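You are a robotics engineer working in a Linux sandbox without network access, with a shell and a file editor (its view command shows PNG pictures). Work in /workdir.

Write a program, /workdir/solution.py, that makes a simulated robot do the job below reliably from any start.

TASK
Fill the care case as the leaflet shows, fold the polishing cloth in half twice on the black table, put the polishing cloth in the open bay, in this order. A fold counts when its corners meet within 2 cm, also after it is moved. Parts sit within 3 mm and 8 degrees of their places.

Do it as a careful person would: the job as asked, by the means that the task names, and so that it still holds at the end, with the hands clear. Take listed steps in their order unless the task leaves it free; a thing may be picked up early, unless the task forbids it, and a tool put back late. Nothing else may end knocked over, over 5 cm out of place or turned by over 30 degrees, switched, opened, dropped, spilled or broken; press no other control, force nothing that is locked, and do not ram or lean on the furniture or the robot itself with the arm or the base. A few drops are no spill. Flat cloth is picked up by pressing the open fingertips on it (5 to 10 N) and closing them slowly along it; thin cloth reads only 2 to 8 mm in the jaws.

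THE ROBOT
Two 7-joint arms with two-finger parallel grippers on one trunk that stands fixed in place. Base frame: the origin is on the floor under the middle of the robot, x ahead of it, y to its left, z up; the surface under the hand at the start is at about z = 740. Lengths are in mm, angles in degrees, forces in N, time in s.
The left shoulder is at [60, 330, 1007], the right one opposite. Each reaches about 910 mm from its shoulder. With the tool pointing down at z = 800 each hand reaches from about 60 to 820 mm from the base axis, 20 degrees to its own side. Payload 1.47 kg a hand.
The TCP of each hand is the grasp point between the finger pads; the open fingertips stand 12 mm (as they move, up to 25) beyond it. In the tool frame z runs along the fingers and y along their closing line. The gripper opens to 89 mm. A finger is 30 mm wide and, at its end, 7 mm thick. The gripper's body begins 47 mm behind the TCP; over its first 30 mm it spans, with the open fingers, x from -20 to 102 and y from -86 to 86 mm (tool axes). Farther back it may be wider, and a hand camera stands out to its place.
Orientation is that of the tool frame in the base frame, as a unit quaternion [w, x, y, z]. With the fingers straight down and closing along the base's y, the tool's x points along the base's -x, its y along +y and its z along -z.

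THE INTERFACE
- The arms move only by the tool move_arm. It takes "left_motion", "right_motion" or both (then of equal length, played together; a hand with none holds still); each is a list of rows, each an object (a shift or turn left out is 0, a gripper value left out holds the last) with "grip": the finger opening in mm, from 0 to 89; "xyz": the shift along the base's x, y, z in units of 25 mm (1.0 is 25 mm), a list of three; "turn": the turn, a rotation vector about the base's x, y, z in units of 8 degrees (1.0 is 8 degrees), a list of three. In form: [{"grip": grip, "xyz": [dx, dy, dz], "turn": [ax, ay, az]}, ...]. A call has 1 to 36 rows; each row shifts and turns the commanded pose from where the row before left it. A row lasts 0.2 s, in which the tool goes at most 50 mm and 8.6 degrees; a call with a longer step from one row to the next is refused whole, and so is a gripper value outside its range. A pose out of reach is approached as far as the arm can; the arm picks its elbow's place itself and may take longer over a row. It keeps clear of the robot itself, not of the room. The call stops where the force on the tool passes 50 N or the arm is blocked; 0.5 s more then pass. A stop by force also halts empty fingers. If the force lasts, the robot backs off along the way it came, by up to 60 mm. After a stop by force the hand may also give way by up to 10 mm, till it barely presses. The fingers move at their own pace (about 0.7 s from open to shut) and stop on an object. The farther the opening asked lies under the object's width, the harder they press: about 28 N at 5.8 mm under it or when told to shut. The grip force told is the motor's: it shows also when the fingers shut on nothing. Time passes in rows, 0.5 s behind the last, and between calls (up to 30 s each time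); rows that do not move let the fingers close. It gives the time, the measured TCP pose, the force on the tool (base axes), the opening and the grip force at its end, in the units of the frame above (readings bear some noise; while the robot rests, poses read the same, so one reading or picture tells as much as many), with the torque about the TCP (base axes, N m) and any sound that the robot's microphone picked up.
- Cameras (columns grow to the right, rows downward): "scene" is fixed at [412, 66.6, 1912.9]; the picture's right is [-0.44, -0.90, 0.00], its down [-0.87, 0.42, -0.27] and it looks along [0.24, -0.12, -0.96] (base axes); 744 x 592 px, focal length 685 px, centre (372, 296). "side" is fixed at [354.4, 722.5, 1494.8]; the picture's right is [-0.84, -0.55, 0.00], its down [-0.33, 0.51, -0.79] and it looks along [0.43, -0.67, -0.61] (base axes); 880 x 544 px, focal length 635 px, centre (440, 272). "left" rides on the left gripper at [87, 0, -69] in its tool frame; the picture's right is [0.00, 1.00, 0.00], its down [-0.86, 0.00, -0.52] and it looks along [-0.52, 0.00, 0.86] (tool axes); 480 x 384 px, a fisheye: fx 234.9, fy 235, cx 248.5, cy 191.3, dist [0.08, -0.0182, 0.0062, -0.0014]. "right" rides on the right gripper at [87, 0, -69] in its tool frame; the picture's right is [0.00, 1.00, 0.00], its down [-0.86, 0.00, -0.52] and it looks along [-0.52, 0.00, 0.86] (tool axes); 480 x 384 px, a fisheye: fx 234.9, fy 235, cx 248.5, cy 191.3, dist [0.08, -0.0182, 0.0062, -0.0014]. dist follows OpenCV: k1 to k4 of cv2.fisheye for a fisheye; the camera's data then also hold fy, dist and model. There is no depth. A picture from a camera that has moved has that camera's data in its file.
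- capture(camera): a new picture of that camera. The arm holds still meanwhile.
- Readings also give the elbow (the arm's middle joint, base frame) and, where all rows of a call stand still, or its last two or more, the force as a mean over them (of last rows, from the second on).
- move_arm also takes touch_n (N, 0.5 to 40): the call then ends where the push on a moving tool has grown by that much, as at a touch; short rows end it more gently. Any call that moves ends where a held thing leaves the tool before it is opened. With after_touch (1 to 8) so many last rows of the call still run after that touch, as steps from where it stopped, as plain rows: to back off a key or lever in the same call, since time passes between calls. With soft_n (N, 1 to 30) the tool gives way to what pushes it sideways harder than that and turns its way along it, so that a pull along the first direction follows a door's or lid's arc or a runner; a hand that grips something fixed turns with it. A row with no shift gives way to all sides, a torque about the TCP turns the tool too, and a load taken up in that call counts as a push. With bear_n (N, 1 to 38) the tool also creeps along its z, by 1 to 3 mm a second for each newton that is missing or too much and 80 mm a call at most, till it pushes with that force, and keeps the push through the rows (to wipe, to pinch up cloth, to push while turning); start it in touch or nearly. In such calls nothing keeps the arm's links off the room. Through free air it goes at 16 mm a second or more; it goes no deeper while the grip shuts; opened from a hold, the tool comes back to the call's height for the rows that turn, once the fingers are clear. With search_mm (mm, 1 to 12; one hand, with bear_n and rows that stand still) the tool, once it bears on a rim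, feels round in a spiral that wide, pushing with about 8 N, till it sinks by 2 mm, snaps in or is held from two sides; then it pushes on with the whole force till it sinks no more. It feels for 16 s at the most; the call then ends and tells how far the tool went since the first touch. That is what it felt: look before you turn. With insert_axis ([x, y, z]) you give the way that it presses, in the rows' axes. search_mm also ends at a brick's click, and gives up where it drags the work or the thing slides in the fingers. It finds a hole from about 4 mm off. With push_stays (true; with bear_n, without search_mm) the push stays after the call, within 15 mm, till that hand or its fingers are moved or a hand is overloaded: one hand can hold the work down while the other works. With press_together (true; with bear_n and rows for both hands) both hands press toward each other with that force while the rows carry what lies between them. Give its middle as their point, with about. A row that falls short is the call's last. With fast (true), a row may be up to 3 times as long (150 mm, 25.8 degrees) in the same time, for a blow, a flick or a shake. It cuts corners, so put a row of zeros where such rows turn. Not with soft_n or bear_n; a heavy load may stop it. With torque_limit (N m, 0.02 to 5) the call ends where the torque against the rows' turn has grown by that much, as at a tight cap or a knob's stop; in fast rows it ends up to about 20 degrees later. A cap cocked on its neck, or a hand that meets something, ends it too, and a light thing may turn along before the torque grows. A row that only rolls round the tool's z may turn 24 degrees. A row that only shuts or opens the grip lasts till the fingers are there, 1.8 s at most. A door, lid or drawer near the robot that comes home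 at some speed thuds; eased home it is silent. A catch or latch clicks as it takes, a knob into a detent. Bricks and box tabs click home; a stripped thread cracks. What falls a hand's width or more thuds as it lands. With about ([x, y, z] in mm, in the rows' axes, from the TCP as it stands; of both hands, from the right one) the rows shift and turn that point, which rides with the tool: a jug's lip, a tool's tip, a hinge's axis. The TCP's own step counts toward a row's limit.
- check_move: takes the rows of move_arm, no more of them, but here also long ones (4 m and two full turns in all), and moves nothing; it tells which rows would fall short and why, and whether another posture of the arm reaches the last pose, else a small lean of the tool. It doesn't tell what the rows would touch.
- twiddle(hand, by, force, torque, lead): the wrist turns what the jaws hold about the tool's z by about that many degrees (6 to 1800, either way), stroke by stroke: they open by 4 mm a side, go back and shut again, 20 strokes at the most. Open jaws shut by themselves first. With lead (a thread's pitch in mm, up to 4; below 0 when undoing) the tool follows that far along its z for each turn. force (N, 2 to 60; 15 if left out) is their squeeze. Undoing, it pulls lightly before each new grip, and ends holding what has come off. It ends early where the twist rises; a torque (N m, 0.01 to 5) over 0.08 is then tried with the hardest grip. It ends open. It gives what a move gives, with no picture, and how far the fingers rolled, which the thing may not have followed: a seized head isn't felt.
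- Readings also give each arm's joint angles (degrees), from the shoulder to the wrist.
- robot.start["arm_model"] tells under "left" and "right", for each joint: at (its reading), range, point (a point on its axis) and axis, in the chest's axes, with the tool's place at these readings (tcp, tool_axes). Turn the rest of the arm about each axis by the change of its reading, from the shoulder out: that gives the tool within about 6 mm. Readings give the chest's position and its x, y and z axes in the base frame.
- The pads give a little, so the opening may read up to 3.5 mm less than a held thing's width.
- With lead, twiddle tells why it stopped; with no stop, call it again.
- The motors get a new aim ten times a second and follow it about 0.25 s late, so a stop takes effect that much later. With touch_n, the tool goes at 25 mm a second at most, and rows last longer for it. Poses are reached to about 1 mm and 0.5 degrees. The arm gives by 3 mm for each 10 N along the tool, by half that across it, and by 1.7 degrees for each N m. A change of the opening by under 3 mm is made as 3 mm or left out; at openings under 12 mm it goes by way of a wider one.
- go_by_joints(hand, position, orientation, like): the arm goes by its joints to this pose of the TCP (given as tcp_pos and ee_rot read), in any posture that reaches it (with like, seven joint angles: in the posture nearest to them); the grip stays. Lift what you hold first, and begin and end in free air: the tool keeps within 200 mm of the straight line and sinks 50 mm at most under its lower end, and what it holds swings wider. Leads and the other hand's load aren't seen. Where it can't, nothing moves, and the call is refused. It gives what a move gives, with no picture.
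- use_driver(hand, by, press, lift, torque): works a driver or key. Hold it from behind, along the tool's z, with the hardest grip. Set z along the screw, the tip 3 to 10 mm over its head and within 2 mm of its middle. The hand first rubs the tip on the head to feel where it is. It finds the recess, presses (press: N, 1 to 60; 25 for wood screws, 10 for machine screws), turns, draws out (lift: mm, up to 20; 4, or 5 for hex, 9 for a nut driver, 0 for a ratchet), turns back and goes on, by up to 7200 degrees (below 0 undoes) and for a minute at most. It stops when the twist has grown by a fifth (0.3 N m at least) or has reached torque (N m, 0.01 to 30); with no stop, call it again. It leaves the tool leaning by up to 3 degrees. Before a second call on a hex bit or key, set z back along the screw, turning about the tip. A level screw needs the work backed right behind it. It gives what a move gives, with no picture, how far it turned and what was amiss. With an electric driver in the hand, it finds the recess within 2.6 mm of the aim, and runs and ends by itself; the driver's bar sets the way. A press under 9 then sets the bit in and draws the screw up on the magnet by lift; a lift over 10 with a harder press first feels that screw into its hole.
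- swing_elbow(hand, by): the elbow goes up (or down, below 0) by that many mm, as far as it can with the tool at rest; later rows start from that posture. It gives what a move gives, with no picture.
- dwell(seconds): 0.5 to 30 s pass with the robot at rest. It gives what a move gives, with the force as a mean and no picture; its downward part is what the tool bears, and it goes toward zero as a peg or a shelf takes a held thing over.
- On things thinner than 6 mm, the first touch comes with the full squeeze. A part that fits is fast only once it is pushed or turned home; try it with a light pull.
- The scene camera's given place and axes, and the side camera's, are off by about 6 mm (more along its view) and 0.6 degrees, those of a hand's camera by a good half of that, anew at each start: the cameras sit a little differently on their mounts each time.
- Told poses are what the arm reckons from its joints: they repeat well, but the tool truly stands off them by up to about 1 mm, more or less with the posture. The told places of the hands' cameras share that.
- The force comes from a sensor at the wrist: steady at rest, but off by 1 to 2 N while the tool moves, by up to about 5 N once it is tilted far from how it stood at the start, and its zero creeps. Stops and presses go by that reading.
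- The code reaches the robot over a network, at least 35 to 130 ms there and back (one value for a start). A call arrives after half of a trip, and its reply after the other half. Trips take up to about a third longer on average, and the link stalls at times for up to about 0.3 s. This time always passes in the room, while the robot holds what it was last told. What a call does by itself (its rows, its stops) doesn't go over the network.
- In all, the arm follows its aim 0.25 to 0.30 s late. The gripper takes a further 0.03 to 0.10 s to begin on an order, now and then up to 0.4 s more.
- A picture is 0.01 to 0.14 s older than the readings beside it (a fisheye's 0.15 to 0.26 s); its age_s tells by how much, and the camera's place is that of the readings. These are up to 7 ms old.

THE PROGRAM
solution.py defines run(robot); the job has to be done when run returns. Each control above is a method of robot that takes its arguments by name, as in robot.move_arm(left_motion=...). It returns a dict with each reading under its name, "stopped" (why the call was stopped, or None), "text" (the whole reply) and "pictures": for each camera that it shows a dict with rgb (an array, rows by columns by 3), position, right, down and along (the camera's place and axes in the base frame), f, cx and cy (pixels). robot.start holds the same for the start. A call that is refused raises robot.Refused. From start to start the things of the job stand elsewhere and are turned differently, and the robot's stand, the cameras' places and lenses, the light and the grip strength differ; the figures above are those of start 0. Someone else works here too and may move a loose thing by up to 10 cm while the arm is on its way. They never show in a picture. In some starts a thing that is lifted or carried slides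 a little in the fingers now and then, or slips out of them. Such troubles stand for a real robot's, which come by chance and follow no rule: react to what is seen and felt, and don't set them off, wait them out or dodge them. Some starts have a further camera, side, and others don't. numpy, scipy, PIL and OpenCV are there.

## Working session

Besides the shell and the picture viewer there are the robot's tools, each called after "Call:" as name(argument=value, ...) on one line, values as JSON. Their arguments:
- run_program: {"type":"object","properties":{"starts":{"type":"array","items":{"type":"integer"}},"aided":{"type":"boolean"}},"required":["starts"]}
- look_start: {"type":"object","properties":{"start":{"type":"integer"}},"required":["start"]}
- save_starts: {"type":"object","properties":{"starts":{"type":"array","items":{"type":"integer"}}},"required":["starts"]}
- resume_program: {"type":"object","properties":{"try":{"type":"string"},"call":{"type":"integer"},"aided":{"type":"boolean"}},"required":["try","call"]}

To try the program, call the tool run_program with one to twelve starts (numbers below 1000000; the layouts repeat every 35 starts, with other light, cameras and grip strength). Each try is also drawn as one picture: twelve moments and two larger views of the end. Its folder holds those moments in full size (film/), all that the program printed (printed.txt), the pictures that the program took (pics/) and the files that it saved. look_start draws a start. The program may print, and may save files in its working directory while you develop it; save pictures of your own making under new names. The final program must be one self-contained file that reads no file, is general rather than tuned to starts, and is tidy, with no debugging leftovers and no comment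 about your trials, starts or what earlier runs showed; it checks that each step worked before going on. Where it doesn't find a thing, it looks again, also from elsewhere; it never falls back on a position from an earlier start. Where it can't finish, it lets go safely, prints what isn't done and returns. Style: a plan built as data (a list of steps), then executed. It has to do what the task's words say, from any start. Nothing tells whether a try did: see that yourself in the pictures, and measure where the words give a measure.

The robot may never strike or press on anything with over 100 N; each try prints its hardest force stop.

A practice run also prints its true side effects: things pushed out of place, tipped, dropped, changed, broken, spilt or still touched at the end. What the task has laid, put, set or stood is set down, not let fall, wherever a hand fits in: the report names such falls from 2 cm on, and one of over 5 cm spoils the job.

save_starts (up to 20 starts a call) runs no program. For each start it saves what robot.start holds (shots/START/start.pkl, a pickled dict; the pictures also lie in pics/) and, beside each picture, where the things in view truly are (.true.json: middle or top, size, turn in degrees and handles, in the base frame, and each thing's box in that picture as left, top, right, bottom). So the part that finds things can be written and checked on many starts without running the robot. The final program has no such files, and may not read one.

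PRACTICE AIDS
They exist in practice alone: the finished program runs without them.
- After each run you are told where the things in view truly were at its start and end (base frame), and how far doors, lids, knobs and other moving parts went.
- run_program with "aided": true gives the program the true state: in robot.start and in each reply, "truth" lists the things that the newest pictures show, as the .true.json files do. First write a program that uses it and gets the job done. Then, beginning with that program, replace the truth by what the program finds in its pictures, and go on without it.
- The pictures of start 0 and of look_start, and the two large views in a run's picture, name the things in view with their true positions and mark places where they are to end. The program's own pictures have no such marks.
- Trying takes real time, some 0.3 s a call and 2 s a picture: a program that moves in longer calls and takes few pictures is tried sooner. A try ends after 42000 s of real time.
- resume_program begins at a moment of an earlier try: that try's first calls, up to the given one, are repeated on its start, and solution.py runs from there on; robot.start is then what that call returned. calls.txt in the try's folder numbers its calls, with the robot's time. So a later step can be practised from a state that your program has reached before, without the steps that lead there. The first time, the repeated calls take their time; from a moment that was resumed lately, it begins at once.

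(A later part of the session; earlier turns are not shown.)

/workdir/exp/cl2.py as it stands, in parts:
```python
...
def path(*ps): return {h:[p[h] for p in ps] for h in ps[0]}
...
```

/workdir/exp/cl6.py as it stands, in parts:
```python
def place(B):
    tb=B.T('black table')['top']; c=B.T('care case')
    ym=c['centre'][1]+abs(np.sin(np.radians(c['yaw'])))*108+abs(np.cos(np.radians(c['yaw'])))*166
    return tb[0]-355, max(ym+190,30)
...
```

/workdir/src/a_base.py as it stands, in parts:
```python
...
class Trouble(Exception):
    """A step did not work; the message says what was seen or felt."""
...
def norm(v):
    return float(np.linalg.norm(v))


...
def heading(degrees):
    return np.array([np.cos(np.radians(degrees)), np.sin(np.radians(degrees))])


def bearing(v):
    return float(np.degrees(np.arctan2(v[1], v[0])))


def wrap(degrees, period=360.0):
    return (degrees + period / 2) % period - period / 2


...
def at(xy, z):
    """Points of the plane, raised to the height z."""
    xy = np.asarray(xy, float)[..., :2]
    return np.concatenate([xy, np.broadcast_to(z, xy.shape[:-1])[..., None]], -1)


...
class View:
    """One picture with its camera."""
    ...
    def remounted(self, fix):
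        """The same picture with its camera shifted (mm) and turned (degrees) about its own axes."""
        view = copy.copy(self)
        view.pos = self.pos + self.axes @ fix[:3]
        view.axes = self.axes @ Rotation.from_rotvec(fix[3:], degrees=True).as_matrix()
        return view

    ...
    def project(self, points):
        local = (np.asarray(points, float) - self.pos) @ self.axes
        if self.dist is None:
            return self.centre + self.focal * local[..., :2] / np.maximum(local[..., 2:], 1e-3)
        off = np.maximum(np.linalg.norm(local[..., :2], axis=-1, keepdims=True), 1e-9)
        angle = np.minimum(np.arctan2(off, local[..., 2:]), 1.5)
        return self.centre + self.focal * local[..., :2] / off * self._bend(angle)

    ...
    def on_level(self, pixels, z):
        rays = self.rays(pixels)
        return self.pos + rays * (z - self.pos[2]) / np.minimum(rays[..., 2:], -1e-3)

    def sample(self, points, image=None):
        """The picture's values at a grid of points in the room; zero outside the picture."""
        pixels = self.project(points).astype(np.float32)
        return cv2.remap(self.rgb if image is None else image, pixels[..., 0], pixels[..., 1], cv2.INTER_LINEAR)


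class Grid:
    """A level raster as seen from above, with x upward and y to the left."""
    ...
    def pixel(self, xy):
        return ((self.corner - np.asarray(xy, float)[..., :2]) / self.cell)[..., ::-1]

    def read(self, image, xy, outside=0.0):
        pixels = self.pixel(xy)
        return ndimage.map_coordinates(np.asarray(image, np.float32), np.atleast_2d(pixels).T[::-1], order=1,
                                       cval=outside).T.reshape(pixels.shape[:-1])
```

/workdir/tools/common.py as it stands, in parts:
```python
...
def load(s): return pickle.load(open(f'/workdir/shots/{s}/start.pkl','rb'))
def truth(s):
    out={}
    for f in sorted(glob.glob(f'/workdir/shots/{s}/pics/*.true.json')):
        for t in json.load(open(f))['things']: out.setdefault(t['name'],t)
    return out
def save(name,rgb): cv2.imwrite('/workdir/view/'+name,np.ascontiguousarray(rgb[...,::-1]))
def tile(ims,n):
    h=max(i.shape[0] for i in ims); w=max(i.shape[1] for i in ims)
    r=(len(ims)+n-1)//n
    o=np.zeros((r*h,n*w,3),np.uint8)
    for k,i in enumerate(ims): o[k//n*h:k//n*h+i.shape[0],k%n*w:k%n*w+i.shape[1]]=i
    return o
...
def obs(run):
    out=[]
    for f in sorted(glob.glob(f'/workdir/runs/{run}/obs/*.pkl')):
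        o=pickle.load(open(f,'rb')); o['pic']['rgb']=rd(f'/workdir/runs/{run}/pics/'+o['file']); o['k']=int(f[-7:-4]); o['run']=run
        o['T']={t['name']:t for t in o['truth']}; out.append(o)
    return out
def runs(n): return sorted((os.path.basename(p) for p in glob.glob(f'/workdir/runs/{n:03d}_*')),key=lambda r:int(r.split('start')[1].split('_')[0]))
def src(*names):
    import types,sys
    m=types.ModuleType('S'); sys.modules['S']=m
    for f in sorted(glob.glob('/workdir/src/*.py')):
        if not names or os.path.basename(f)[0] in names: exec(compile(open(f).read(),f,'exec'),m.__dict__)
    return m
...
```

View /workdir/view/a.png

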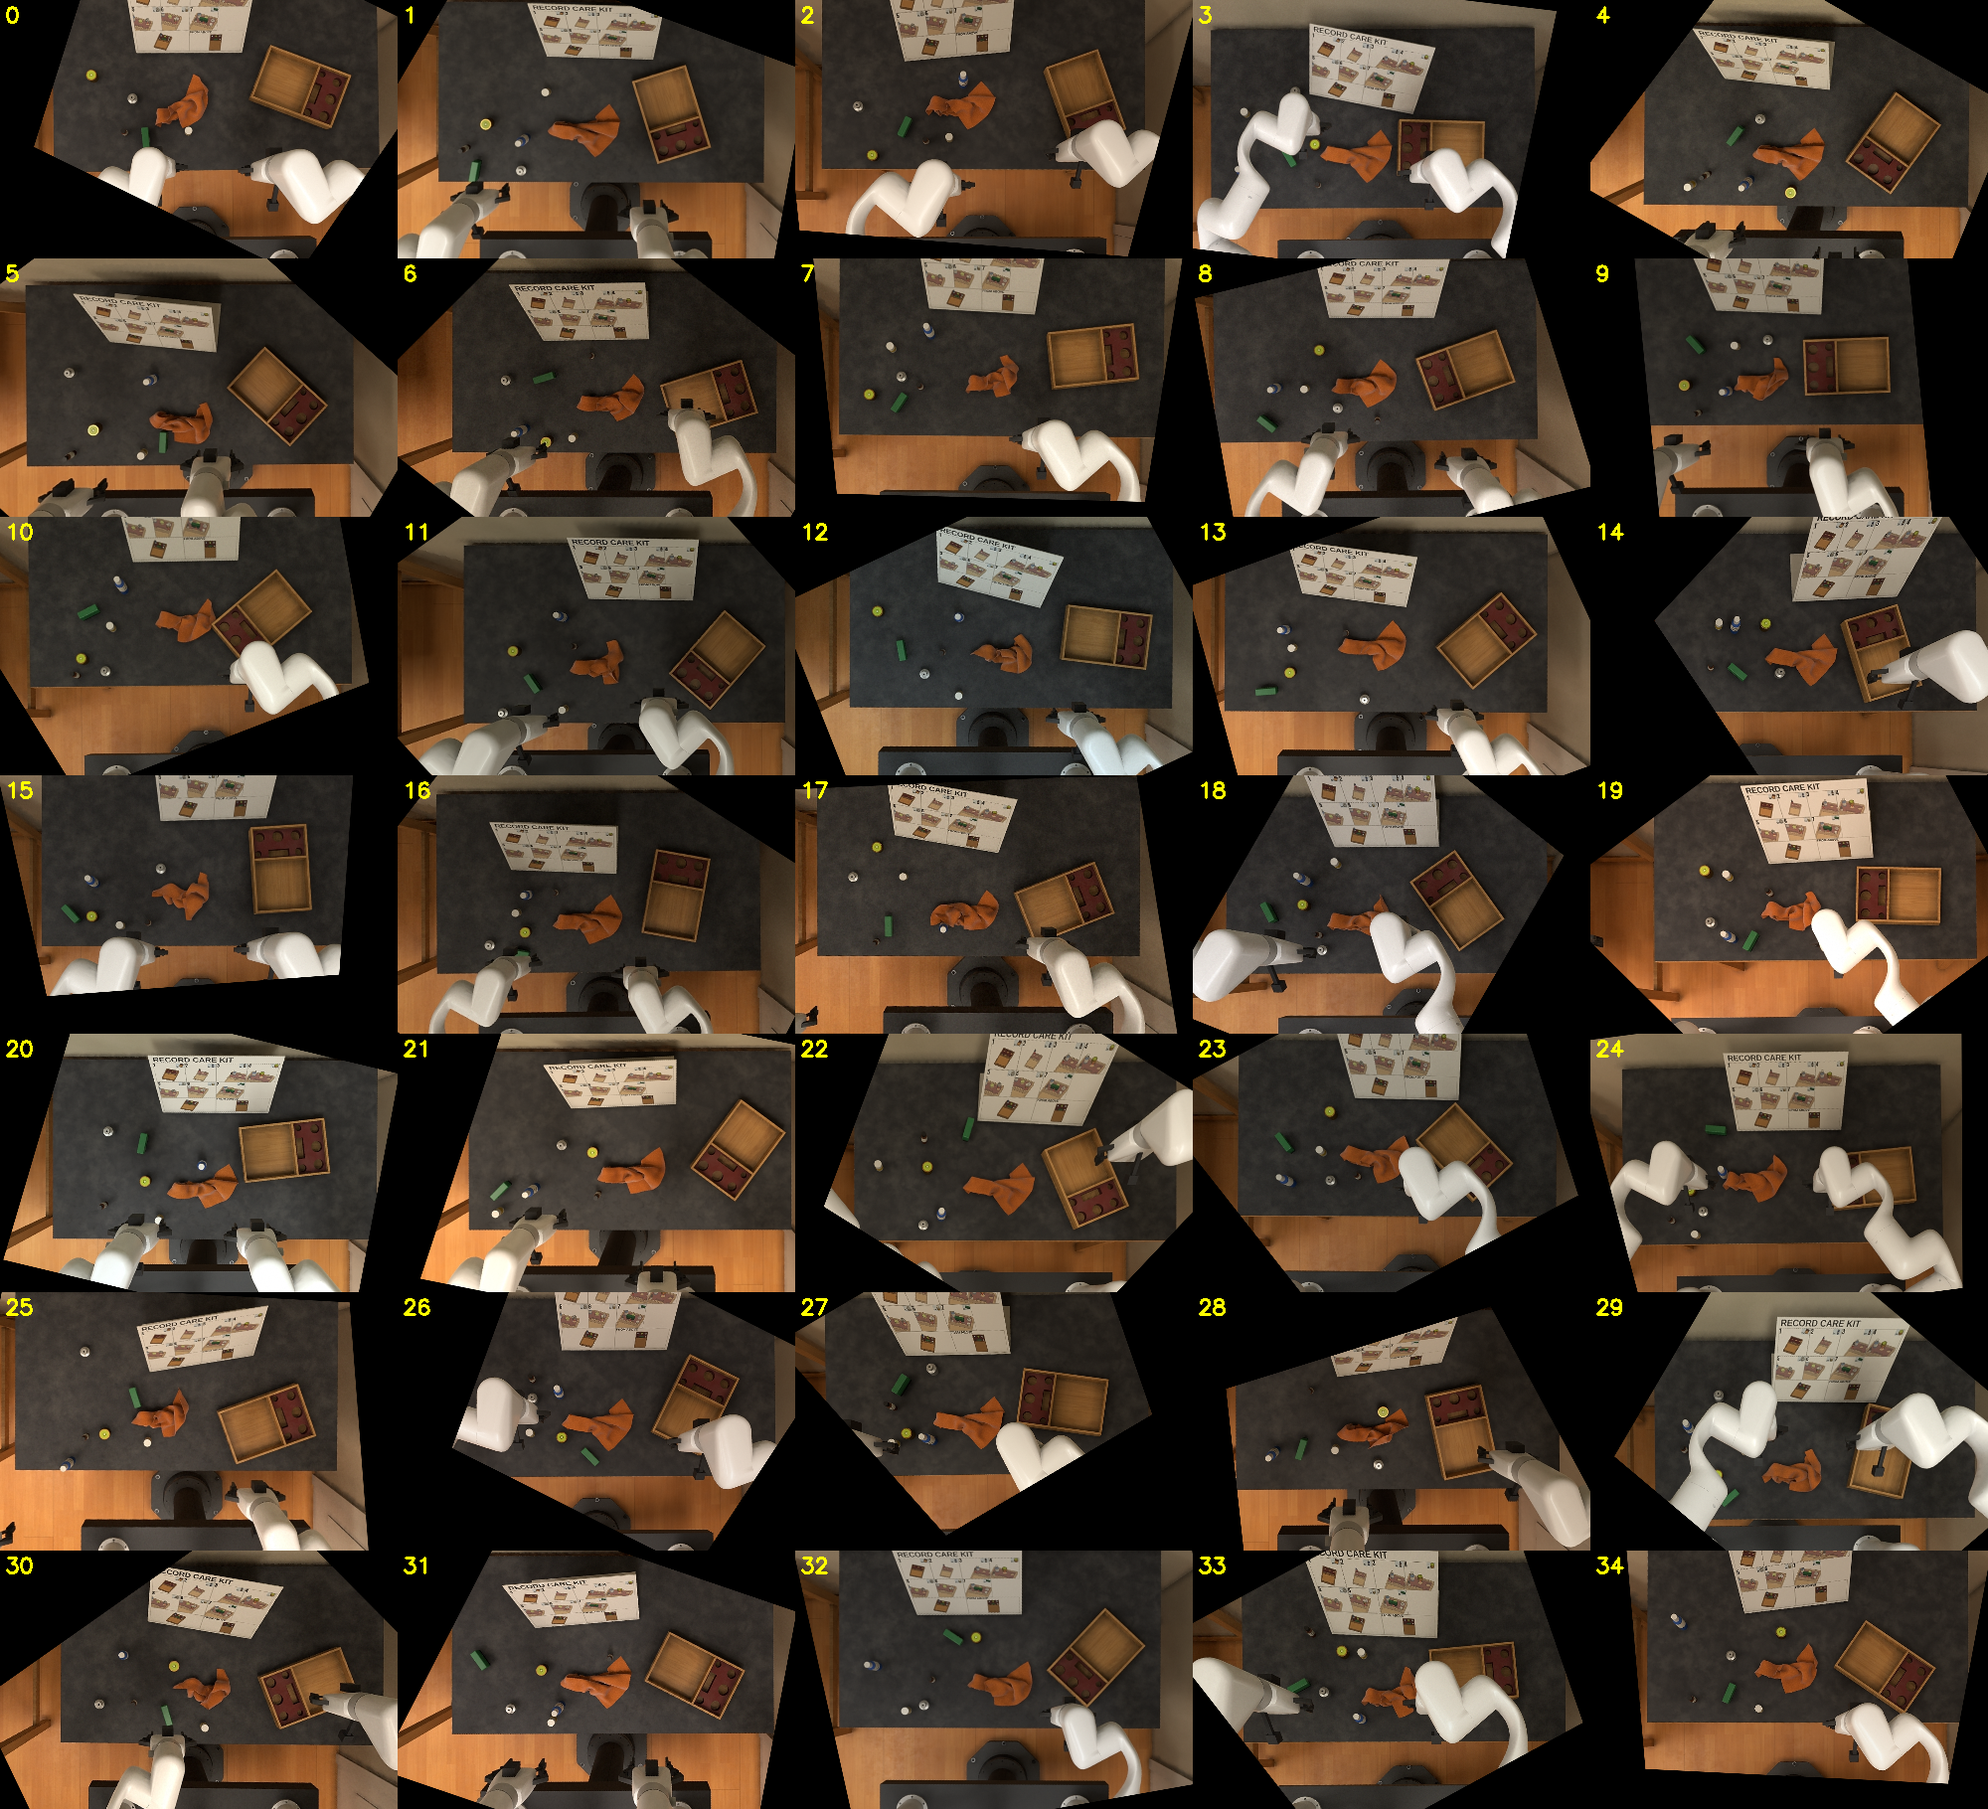

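```bash
cd /workdir; python3 - <<'E'
import sys; sys.path.insert(0,'/workdir/tools')
from common import *
S=src('a')
np.set_printoptions(precision=2,suppress=True,linewidth=150)
R={k:[] for k in ('table','cloth','wood','insert','floor','leaf')}
for s in range(0,40):
    st=load(s); t=truth(s); v=S.View(st['pictures']['scene']); tb=t['black table']['top']
    def m(c,half,z): g=S.Grid(c,half,4.0); return np.median(v.sample(S.at(g.xy,z)).reshape(-1,3),0)
    T=m([tb[0]-150,tb[1]+100],np.array([180,400]),740); c=t['care case']
    R['table'].append(T); R['cloth'].append(m(t['polishing cloth']['centre'],20,760)/T); R['wood'].append(m(t['open bay']['top'],60,748)/T)
    R['insert'].append(m(np.array(c['centre'][:2])+S.heading(c['yaw']+90)*100,35,772)/T); R['floor'].append(m([tb[0]-400,tb[1]+300],np.array([20,200]),740)/T)
for k,a in R.items():
    if a: a=np.array(a); print(k,np.percentile(a,[10,50,90],axis=0).T.tolist() and np.percentile(a,[10,50,90],axis=0).T.ravel(),'r/g',np.percentile(a[:,0]/a[:,1],[0,10,50,90,100]),'g/b',np.percentile(a[:,1]/a[:,2],[0,10,50,90,100]))
for r in runs(14):
    for o in obs(r):
        if o['cam']=='left' and o['tag']=='heap':
            v=S.View(o['pic']); c=o['T']['polishing cloth']['centre']; g=S.Grid(c,150,2.0); im=v.sample(S.at(g.xy,750)).reshape(-1,3).astype(float)+1
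            T=np.median(im,0); q=im/T; k=q[:,0]/q[:,1]>1.25
            print(r,T,np.percentile(q[k,0]/q[k,1],[3,10,50,90]),np.percentile(q[k,0],[3,50,97]),np.percentile(q[k,1]/q[k,2],[3,50,97]))
E
python3 - <<'E'
import sys; sys.path.insert(0,'/workdir/tools')
from common import *
S=src('a')
O=[o for o in obs('005_start0') if o['tag']=='case']
c=O[0]['T']['care case']; ims=[]
for o in O[:3]: ims.append(o['pic']['rgb']); print(o['now']['right_tcp_pos'],o['now']['right_ee_rot'])
g=np.stack(np.meshgrid(np.arange(-120,120,.5),np.arange(180,-12,-.5)),-1)
for o in O[:3]:
    P=np.array(c['centre'][:2])+g[...,:1]*S.heading(c['yaw'])+g[...,1:]*S.heading(c['yaw']+90)
    ims.append((255*(S.View(o['pic']).sample(S.at(P,768))/255)**.7).astype(np.uint8))
save('a.png',tile(ims,3))
E
```

```text
table [44.  51.  66.1 40.  46.5 56.3 33.9 40.5 49.4] r/g [0.94 1.05 1.1  1.14 1.2 ] g/b [1.04 1.1  1.16 1.2  1.22]
cloth [1.95 2.44 2.86 1.09 1.36 1.64 0.54 0.68 0.79] r/g [1.64 1.7  1.8  1.87 1.93] g/b [1.61 1.82 2.   2.39 2.49]
wood [2.27 2.41 2.69 1.66 1.77 2.07 0.97 1.05 1.27] r/g [1.03 1.31 1.35 1.38 1.42] g/b [1.01 1.6  1.69 1.76 1.81]
insert [1.28 1.38 1.61 0.63 0.7  0.85 0.52 0.63 0.73] r/g [0.96 1.87 1.98 2.03 2.16] g/b [0.95 1.09 1.13 1.21 1.67]
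floor [2.64 3.   3.37 1.85 2.12 2.52 1.1  1.4  1.92] r/g [0.95 1.07 1.42 1.49 1.53] g/b [0.94 1.01 1.54 1.7  1.77]
014_start1 [57. 52. 44.] [1.35 1.48 1.78 1.92] [0.88 2.58 2.95] [1.15 2.02 4.65]
014_start4 [45. 42. 35.] [1.35 1.49 1.8  1.94] [0.84 2.62 3.04] [1.14 2.1  5.21]
014_start5 [61. 53. 43.] [1.35 1.5  1.79 1.91] [0.82 2.41 2.92] [1.15 1.97 4.22]
014_start6 [52. 47. 38.] [1.36 1.54 1.82 1.94] [0.96 2.38 2.94] [1.13 2.11 3.41]
014_start7 [51. 45. 36.] [1.33 1.49 1.8  1.94] [0.9  2.21 3.  ] [1.13 2.07 3.2 ]
014_start8 [51. 46. 39.] [1.36 1.5  1.76 1.89] [1.06 2.55 3.22] [1.19 2.06 3.75]
014_start12 [47. 43. 38.] [1.34 1.5  1.82 1.92] [0.64 2.28 2.91] [1.16 2.05 2.89]
014_start13 [54. 50. 43.] [1.36 1.52 1.8  1.91] [0.91 2.46 2.98] [1.15 2.04 4.01]
014_start16 [57. 51. 41.] [1.38 1.53 1.79 1.88] [0.95 2.51 2.88] [1.19 2.11 4.62]
014_start17 [60. 53. 42.] [1.36 1.48 1.77 1.87] [0.98 2.22 2.82] [1.14 2.   3.17]
014_start22 [63. 58. 49.] [1.35 1.48 1.77 1.87] [0.87 2.46 2.94] [1.16 2.01 4.56]
014_start29 [39. 37. 31.] [1.36 1.52 1.86 1.98] [0.9  2.56 3.1 ] [1.09 2.09 3.11]
[723.9, -479.3, 924.1] [0.0, 0.994, -0.111, -0.001]
[723.8, -479.3, 924.2] [0.0, 0.723, 0.69, 0.0]
[723.8, -479.6, 923.7] [0.001, -0.553, 0.833, -0.001]
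```

View /workdir/view/a.png

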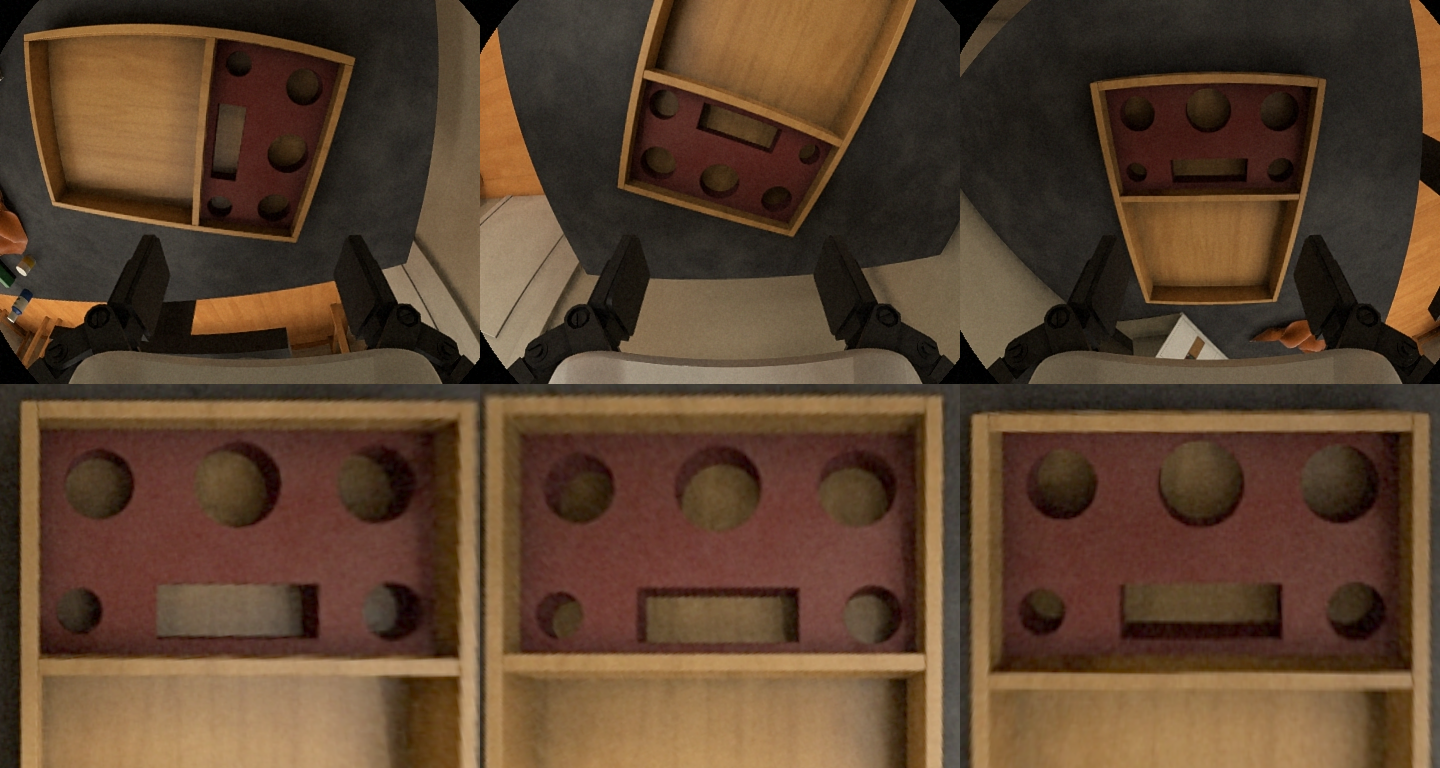

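```bash
cd /workdir; python3 - <<'E'
import sys; sys.path.insert(0,'/workdir/tools')
from common import *
S=src('a')
from scipy.optimize import least_squares
from scipy import ndimage
# measure case geometry from multi-view obs: joint fit of mount + pocket circles by edge points
def edges(v,img,P,N,reach=4.0):
    t=np.arange(-reach,reach+.01,.25)
    Q=P[:,None]+N[:,None]*t[None,:,None]
    p=v.sample(Q,img); p=ndimage.gaussian_filter1d(p,2.0,axis=1,order=1)
    k=np.argmax(p[:,3:-3],1)+3; return v.project(Q[np.arange(len(P)),k]),p[np.arange(len(P)),k]
circ=np.array([[-70,129,17.5],[0,129,21.5],[70,129,19.5],[-79,67,11.5],[79,67,14.5]],float)
for run in ('005_start0','005_start15','005_start9','005_start28'):
    O=[o for o in obs(run) if o['tag']=='case']; c=O[0]['T']['care case']
    x0=np.concatenate([np.zeros(6),[*c['centre'][:2],c['yaw']],[768,780,108,166,100,158,36,44],circ.ravel(),[40.5,53.5,80.5]])
    x=x0.copy()
    def model(x):
        zi,zr,a,b,ai,bi,d0,d1=x[9:17]; C=x[17:32].reshape(5,3); sx,s0,s1=x[32:35]
        P=[];N=[];K=[]
        def line(p,q,n,z,k):
            for t in np.linspace(.1,.9,12): P.append([*(np.array(p)+(np.array(q)-np.array(p))*t),z]); N.append([*n,0]); K.append(k)
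        for s in (1,-1):
            line((s*a,-b),(s*a,b),(-s,0),zr,0); line((-a,s*b),(a,s*b),(0,-s),zr,0)
            line((s*ai,50),(s*ai,150),(s,0),zr,0)
        line((-90,bi),(90,bi),(0,1),zr,0); line((-90,d1),(90,d1),(0,-1),zr,0)
        for cx,cy,r in C:
            for an in range(0,360,15): n=S.heading(an); P.append([cx+r*n[0],cy+r*n[1],zi]); N.append([*n,0]); K.append(1)
        line((-sx,s0),(sx,s0),(0,-1),zi,1); line((-sx,s1),(sx,s1),(0,1),zi,1); line((sx,s0),(sx,s1),(1,0),zi,1); line((-sx,s0),(-sx,s1),(-1,0),zi,1)
        R=S.Rotation.from_euler('z',x[8],degrees=True)
        return R.apply(P)+[x[6],x[7],0],R.apply(N),np.array(K)
    for reach in (7,4,2.5,2):
        P,N,K=model(x); D=[]
        for o in O:
            v=S.View(o['pic']).remounted(x[:6]); f=o['pic']['rgb'].astype(np.float32)
            u0,w0=edges(v,f[...,1].copy(),P,N,reach); u1,w1=edges(v,(f[...,0]-f[...,1]).copy(),P,N,reach)
            D.append((S.View(o['pic']),np.where(K[:,None]==0,u0,u1),np.where(K==0,w0>1,w1>.5)))
        def res(x):
            P,N,K=model(x); r=[]
            for v,u,ok in D: r.append((((v.remounted(x[:6]).on_level(u,P[:,2:])-P)*N).sum(1))[ok])
            return np.concatenate(r+[x[:3]/6,x[3:6]/.7,[(x[10]-780)*5]])
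        f=least_squares(res,x,loss='soft_l1',f_scale=.3); x=f.x
    np.set_printoptions(precision=1,suppress=True,linewidth=170)
    print(run,'mad',np.median(abs(f.fun)).round(2),'mount',x[:6].round(2).tolist(),'pose err',x[6:9]-x0[6:9],x[9:17]); print('  ',x[17:32],x[32:])
E
```

```text
005_start0 mad 0.27 mount [-2.07, -1.19, 1.61, -0.21, 0.28, -0.19] pose err [ 0.1 -0.3  0.3] [  765.9   780.    107.1   164.8    99.4   156.9 -2163.6    43.5]
   [-69.4 129.1  17.4  -0.1 128.8  21.4  69.5 129.2  19.4 -79.3  65.5  11.4  77.5  65.7  14.4] [40.5 52.1 79.3]
005_start15 mad 0.25 mount [-0.05, 1.88, -0.9, -0.31, 0.06, -0.21] pose err [1.  0.5 0.5] [ 765.8  780.   107.4  165.5   99.4  157.4 9133.    44. ]
   [-69.5 129.8  17.6   0.1 129.6  21.5  69.7 129.7  19.5 -79.5  66.1  11.6  77.7  66.1  14.5] [40.6 52.7 79.9]
005_start9 mad 0.27 mount [4.33, -0.75, -3.36, -0.37, -1.58, 3.37] pose err [-6.4  0.4 -3.9] [    765.3     780.      108.5     167.2     100.      158.9 -328516.2      44.9]
   [-69.9 131.   17.5   0.2 130.9  21.7  70.3 130.9  19.6 -80.3  66.9  11.2  78.3  66.7  14.5] [40.9 53.2 80.8]
005_start28 mad 0.25 mount [-5.08, -0.95, 6.66, -0.12, 0.12, 0.14] pose err [ 0.1 -1.3 -0.3] [  765.8   780.    107.7   165.7    99.5   157.5 27815.1    44. ]
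   [-69.6 129.9  17.6   0.1 129.8  21.6  70.  129.7  19.6 -79.6  66.1  11.4  77.9  66.   14.4] [40.6 52.4 79.8]
```

```bash
cd /workdir
cat > src/c_sight.py <<'E'


# ---------------------------------------------------------------- seeing the room

TABLE_Z, FLOOR_Z, INSERT_Z, RIM_Z = 740.0, 748.0, 766.0, 780.0
CASE_HALF = np.array([108.0, 166.0])
CASE_WALL, DIVIDER_Y, BAY_Y = 8.0, 40.0, -61.0
LEAFLET_HEIGHT, LEAFLET_DEPTH = 265.0, 195.0


@dataclass(frozen=True)
class Frame:
    """A place on the table and the bearing of its own x axis."""
    xy: np.ndarray
    yaw: float

    @property
    def axes(self):
        return np.array([heading(self.yaw), heading(self.yaw + 90.0)])

    def to_room(self, local):
        local = np.asarray(local, float)
        return np.concatenate([self.xy + local[..., :2] @ self.axes, local[..., 2:]], -1)

    def to_local(self, points):
        points = np.asarray(points, float)
        return np.concatenate([(points[..., :2] - self.xy) @ self.axes.T, points[..., 2:]], -1)

    def outside(self, points, half):
        """How far points lie outside a rectangle about this frame; below zero inside it."""
        beyond = np.abs(self.to_local(points)[..., :2]) - half
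        return np.linalg.norm(np.maximum(beyond, 0.0), axis=-1) + np.minimum(beyond.max(-1), 0.0)


@dataclass
class Room:
    """The table's edges, the foot line of the standing leaflet, and the case."""
    near: float
    right: float
    left: float
    leaflet: Frame = None
    leaflet_half: float = 0.0
    case: Frame = None

    def inside(self, xy):
        """How far points are from the nearest of the table's near and side edges."""
        return np.minimum(xy[..., 0] - self.near, np.minimum(xy[..., 1] - self.right, self.left - xy[..., 1]))

    def off_leaflet(self, points):
        """How far points are from the leaflet, whose face leans back from its foot."""
        if self.leaflet is None:
            return np.full(points.shape[:-1], 999.0)
        deep, side, z = np.moveaxis(self.leaflet.to_local(points), -1, 0)
        front = (z - TABLE_Z) * LEAFLET_DEPTH / 2 / LEAFLET_HEIGHT - deep
        return np.max([front, np.abs(side) - self.leaflet_half, z - TABLE_Z - LEAFLET_HEIGHT], 0)

    def free(self, xy, margin=0.0):
        """Where the bare table top is."""
        return ((self.inside(xy) > margin) & (self.case.outside(xy, CASE_HALF) > margin)
                & (self.off_leaflet(at(xy, TABLE_Z)) > margin))


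def tinted(view):
    """The picture in multiples of the table's colour, which takes out the light and the camera's cast."""
    colours = view.sample(at(Grid([620.0, 0.0], np.array([300.0, 640.0]), 8.0).xy, TABLE_Z)).reshape(-1, 3)
    dull = (colours[:, 1] > 20) & (colours[:, 1] < 110) & (colours[:, 0] < 1.3 * colours[:, 1])
    table = np.median(colours[dull], 0) if dull.sum() > 50 else [54.0, 49.0, 42.0]
    return (view.rgb / table).astype(np.float32)


def colour_masks(colours):
    red, green, blue = np.moveaxis(cv2.GaussianBlur(colours, (0, 0), 0.8) + 0.02, -1, 0)
    ruddy, warm = red / green, green / blue
    return {"table": (green > 0.45) & (green < 1.6) & (ruddy < 1.15) & (warm < 1.2),
            "paper": (green > 1.9) & (ruddy < 1.18) & (warm < 1.3),
            "wood": (green > 0.8) & (ruddy > 1.18) & (ruddy < 1.56) & (warm > 1.3),
            "insert": (red > 0.6) & (ruddy > 1.5) & (warm < 1.35),
            "cloth": (red > 1.0) & (ruddy > 1.56) & (warm > 1.45)}


def disc(radius):
    return cv2.getStructuringElement(cv2.MORPH_ELLIPSE, (2 * int(radius) + 1,) * 2)


def outlines(mask, grid, close=0.0, trim=0.0):
    """The outer outlines of a mask's patches in the room, counterclockwise and largest first."""
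    mask = cv2.morphologyEx(mask.astype(np.uint8), cv2.MORPH_CLOSE, disc(close / grid.cell))
    mask = cv2.morphologyEx(mask, cv2.MORPH_OPEN, disc(trim / grid.cell))
    found = cv2.findContours(mask, cv2.RETR_EXTERNAL, cv2.CHAIN_APPROX_NONE)[0]
    return [grid.place(c[:, 0]) for c in sorted(found, key=cv2.contourArea, reverse=True)]


def area(outline):
    return cv2.contourArea(outline.astype(np.float32))


def box_around(outline):
    """The smallest rectangle around an outline, as a frame and its half sizes."""
    centre, size, yaw = cv2.minAreaRect(outline.astype(np.float32))
    return Frame(np.array(centre), yaw), np.array(size) / 2


def find_room(view):
    """The table and the leaflet, as seen by a camera that overlooks them."""
    grid = Grid([600.0, 0.0], np.array([520.0, 840.0]), 4.0)
    masks = colour_masks(view.sample(at(grid.xy, TABLE_Z), tinted(view)))
    steps = (masks["table"][:-4] & masks["wood"][4:]).sum(1) * (grid.xy[2:-2, 0, 0] < 560.0)
    near = grid.xy[np.argmax(ndimage.uniform_filter1d(steps, 3)) + 2, 0, 0]
    tops = outlines(masks["table"] & (grid.xy[..., 0] > near), grid, close=8.0, trim=12.0)
    if steps.max() * grid.cell < 300.0 or not tops:
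        raise Trouble("the table's edge is not in view")
    room = Room(near, tops[0][:, 1].min(), tops[0][:, 1].max())
    for sheet in outlines(masks["paper"] & (grid.xy[..., 0] > near + 300.0), grid, close=16.0, trim=12.0)[:3]:
        hull = cv2.convexHull(sheet.astype(np.float32))
        ring = cv2.approxPolyDP(hull, 8.0, True)[:, 0].astype(float)
        feet = [(a, b) for a, b in zip(ring, np.roll(ring, -1, 0))
                if 330.0 < norm(b - a) < 470.0 and abs(wrap(bearing(b - a) + 90.0)) < 30.0]
        if feet:
            a, b = feet[0]
            room.leaflet, room.leaflet_half = Frame((a + b) / 2, bearing(b - a) + 90.0), norm(b - a) / 2 + 10.0
            break
    return room


def find_case(view, room):
    """Roughly where the case is; its y axis points from the open bay to the red insert."""
    grid = Grid([room.near + 330.0, 0.0], np.array([330.0, 800.0]), 3.0)
    masks = colour_masks(view.sample(at(grid.xy, RIM_Z), tinted(view)))
    on_table = (room.inside(grid.xy) > 20.0) & (room.off_leaflet(at(grid.xy, TABLE_Z)) > -20.0)
    for outline in outlines((masks["wood"] | masks["insert"]) & on_table, grid, close=6.0, trim=9.0)[:3]:
        frame, half = box_around(outline)
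        frame = Frame(frame.xy, frame.yaw + 90.0 * (half[0] > half[1]))
        insert = frame.to_local(grid.xy[masks["insert"] & (frame.outside(grid.xy, CASE_HALF) < 0.0)])
        if np.abs(np.sort(half) - CASE_HALF).max() < 16.0 and len(insert) > 300:
            return Frame(frame.xy, wrap(frame.yaw + 180.0 * (np.median(insert[:, 1]) < 0.0)))
    return None


def find_cloth(view, room, level=TABLE_Z + 3.0, cell=1.0):
    """The outline of the cloth, and whether all of it is in the picture."""
    grid = Grid([room.near + 300.0, (room.left + room.right) / 2], np.array([340.0, 660.0]), cell)
    colours = view.sample(at(grid.xy, level), tinted(view))
    on_table = room.inside(grid.xy) > 4.0
    patches = outlines(colour_masks(colours)["cloth"] & on_table, grid, close=3.0, trim=2.0)
    if not patches or area(patches[0]) < 4000.0:
        return None, False
    surely = np.zeros(grid.shape, np.uint8)
    cv2.fillPoly(surely, [np.round(grid.pixel(patches[0])).astype(np.int32)], 1)
    redness = colours[..., 0] - colours[..., 2]
    reach = disc(3.0 / cell + 1)
    fringe = (cv2.dilate(surely, reach) > 0) & (redness > np.maximum(0.5 * cv2.dilate(redness, reach), 0.4))
    outline = outlines(fringe | (cv2.erode(surely, reach) > 0), grid, close=2.0)[0]
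    unseen = cv2.dilate((colours.max(-1) < 0.08).astype(np.uint8), disc(8.0 / cell))
    return outline, grid.read(unseen, outline).mean() < 0.01
E
cat > tools/t_room.py <<'E'
import sys; sys.path.insert(0,'/workdir/tools')
from common import *
import time
S=src('a','c')
for s in range(40):
    st=load(s); t=truth(s); v=S.View(st['pictures']['scene']); tb=t['black table']['top']; t0=time.time()
    try: r=S.find_room(v)
    except S.Trouble as e: print(s,e); continue
    c=S.find_case(v,r); tc=t['care case']; L=t.get('care kit leaflet')
    o,whole=S.find_cloth(v,r,755,2.0)
    print(s,'near',round(r.near-tb[0]+355),'r/l',round(r.right-tb[1]+645),round(r.left-tb[1]-645),'leaf',r.leaflet and (r.leaflet.xy.round().tolist(),round(r.leaflet.yaw),round(r.leaflet_half),round(r.leaflet.xy[0]-r.near)),L and (L['centre'][:2],L['yaw']+90),'case',c and ((c.xy-tc['centre'][:2]).round().tolist(),round(S.wrap(c.yaw-tc['yaw']))),'cloth',o is not None and round(S.area(o)/928))
print(time.time()-t0)
E
python3 tools/t_room.py | sed 's/\.0//g; s/, /,/g'
```

```text
0 near -5 r/l -17 9 leaf ([914,36],2,218,474) None case ([-1,6],1) cloth 23
1 near -3 r/l -7 11 leaf ([890,18],-2,184,498) None case ([-1,-0],0) cloth 29
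2 near -1 r/l 11 21 leaf ([894,154],5,209,450) None case ([8,23],0) cloth 26
3 near -7 r/l -15 -545 leaf ([798,534],-15,232,510) ([801,107],-11) case ([10,-4],2) cloth 22
4 near 1 r/l -5 9 leaf ([784,62],-6,201,488) None case ([2,1],0) cloth 28
5 near -3 r/l -5 25 leaf ([768,166],-6,201,476) None case ([3,-0],0) cloth 24
6 near -1 r/l -9 1 leaf ([794,28],1,190,450) None case ([-1,-3],0) cloth 23
7 near 17 r/l -19 -1 leaf ([910,84],-3,178,498) None case ([12,-7],-1) cloth 18
8 near -11 r/l -19 -9 leaf ([884,40],0,210,500) None case ([1,-10],1) cloth 25
9 near 7 r/l 79 -55 leaf ([904,86],-2,212,452) None case ([10,2],0) cloth 17
10 near -1 r/l -1 13 leaf ([948,50],2,216,504) None case ([4,9],0) cloth 21
11 near 1 r/l 9 11 leaf ([790,-174],-1,208,494) None case ([1,10],0) cloth 18
12 near 11 r/l -5 5 leaf ([810,28],-15,208,454) None case ([10,5],0) cloth 20
13 near -5 r/l -13 -7 leaf ([788,166],-8,194,448) None case ([-5,-3],-1) cloth 26
14 near -5 r/l 13 15 leaf ([794,-262],3,176,454) None case ([-4,24],0) cloth 27
15 near -9 r/l 49 11 leaf ([946,-94],2,176,510) None case ([-4,3],1) cloth 20
16 near -17 r/l 9 19 leaf ([736,136],-2,210,408) ([841,114],-3) case ([-8,12],1) cloth 28
17 near 1 r/l -23 -9 leaf ([848,198],-10,211,452) None case ([2,-12],0) cloth 26
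18 near -21 r/l -5 -11 leaf ([838,16],2,214,514) None case ([-17,-5],1) cloth 14
19 near -15 r/l 17 23 leaf ([780,-100],2,194,400) None case ([-15,17],1) cloth 18
20 near 1 r/l -5 13 leaf ([806,-84],1,202,510) None case ([4,5],-1) cloth 24
21 near -9 r/l -19 -13 leaf ([830,-76],2,182,494) None case ([-7,-10],0) cloth 26
22 near -3 r/l -21 -11 leaf ([762,-146],-3,208,470) ([857,-135],-3) case ([-5,-3],0) cloth 28
23 near -3 r/l 429 -9 leaf ([860,-56],-1,206,468) None case None cloth 24
24 near -15 r/l -1 1 leaf ([734,4],1,206,454) None case None cloth 23
25 near 13 r/l 5 15 leaf ([838,-22],10,207,430) None case ([11,13],-1) cloth 19
26 near -11 r/l -5 5 leaf ([890,-70],1,208,506) None case ([-11,2],0) cloth 27
27 near -7 r/l -1 9 leaf ([870,172],1,186,482) None case ([-0,2],1) cloth 27
28 near -13 r/l -11 3 leaf ([810,6],8,202,478) None case ([-8,-0],0) cloth 20
29 near 17 r/l 21 -181 leaf ([600,-120],21,242,388) ([757,-151],-1) case None cloth 22
30 near -1 r/l -29 -23 leaf ([806,2],-11,216,462) None case ([-2,-14],0) cloth 17
31 near -7 r/l 3 5 leaf ([832,36],6,215,444) None case ([-4,7],0) cloth 27
32 near 17 r/l -7 -1 leaf ([870,98],2,216,458) None case ([12,2],0) cloth 25
33 near 11 r/l 19 29 leaf ([782,36],-3,214,426) None case ([11,19],0) cloth 19
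34 near -13 r/l -5 -3 leaf ([894,-20],7,203,462) None case ([-15,3],0) cloth 24
35 near 11 r/l -1 1 leaf ([926,38],-1,208,470) None case ([4,9],0) cloth 23
36 near -3 r/l 53 -13 leaf ([890,-22],-2,212,498) None case ([-2,-7],0) cloth 27
37 near -5 r/l 7 13 leaf ([896,142],7,217,456) None case None cloth 26
38 near 1 r/l -7 -1 leaf ([712,128],-12,206,416) None case ([-2,2],0) cloth 27
39 near 13 r/l 3 -7 leaf ([786,40],-5,203,478) None case ([13,-2],0) cloth 27
0.12196755409240723
```

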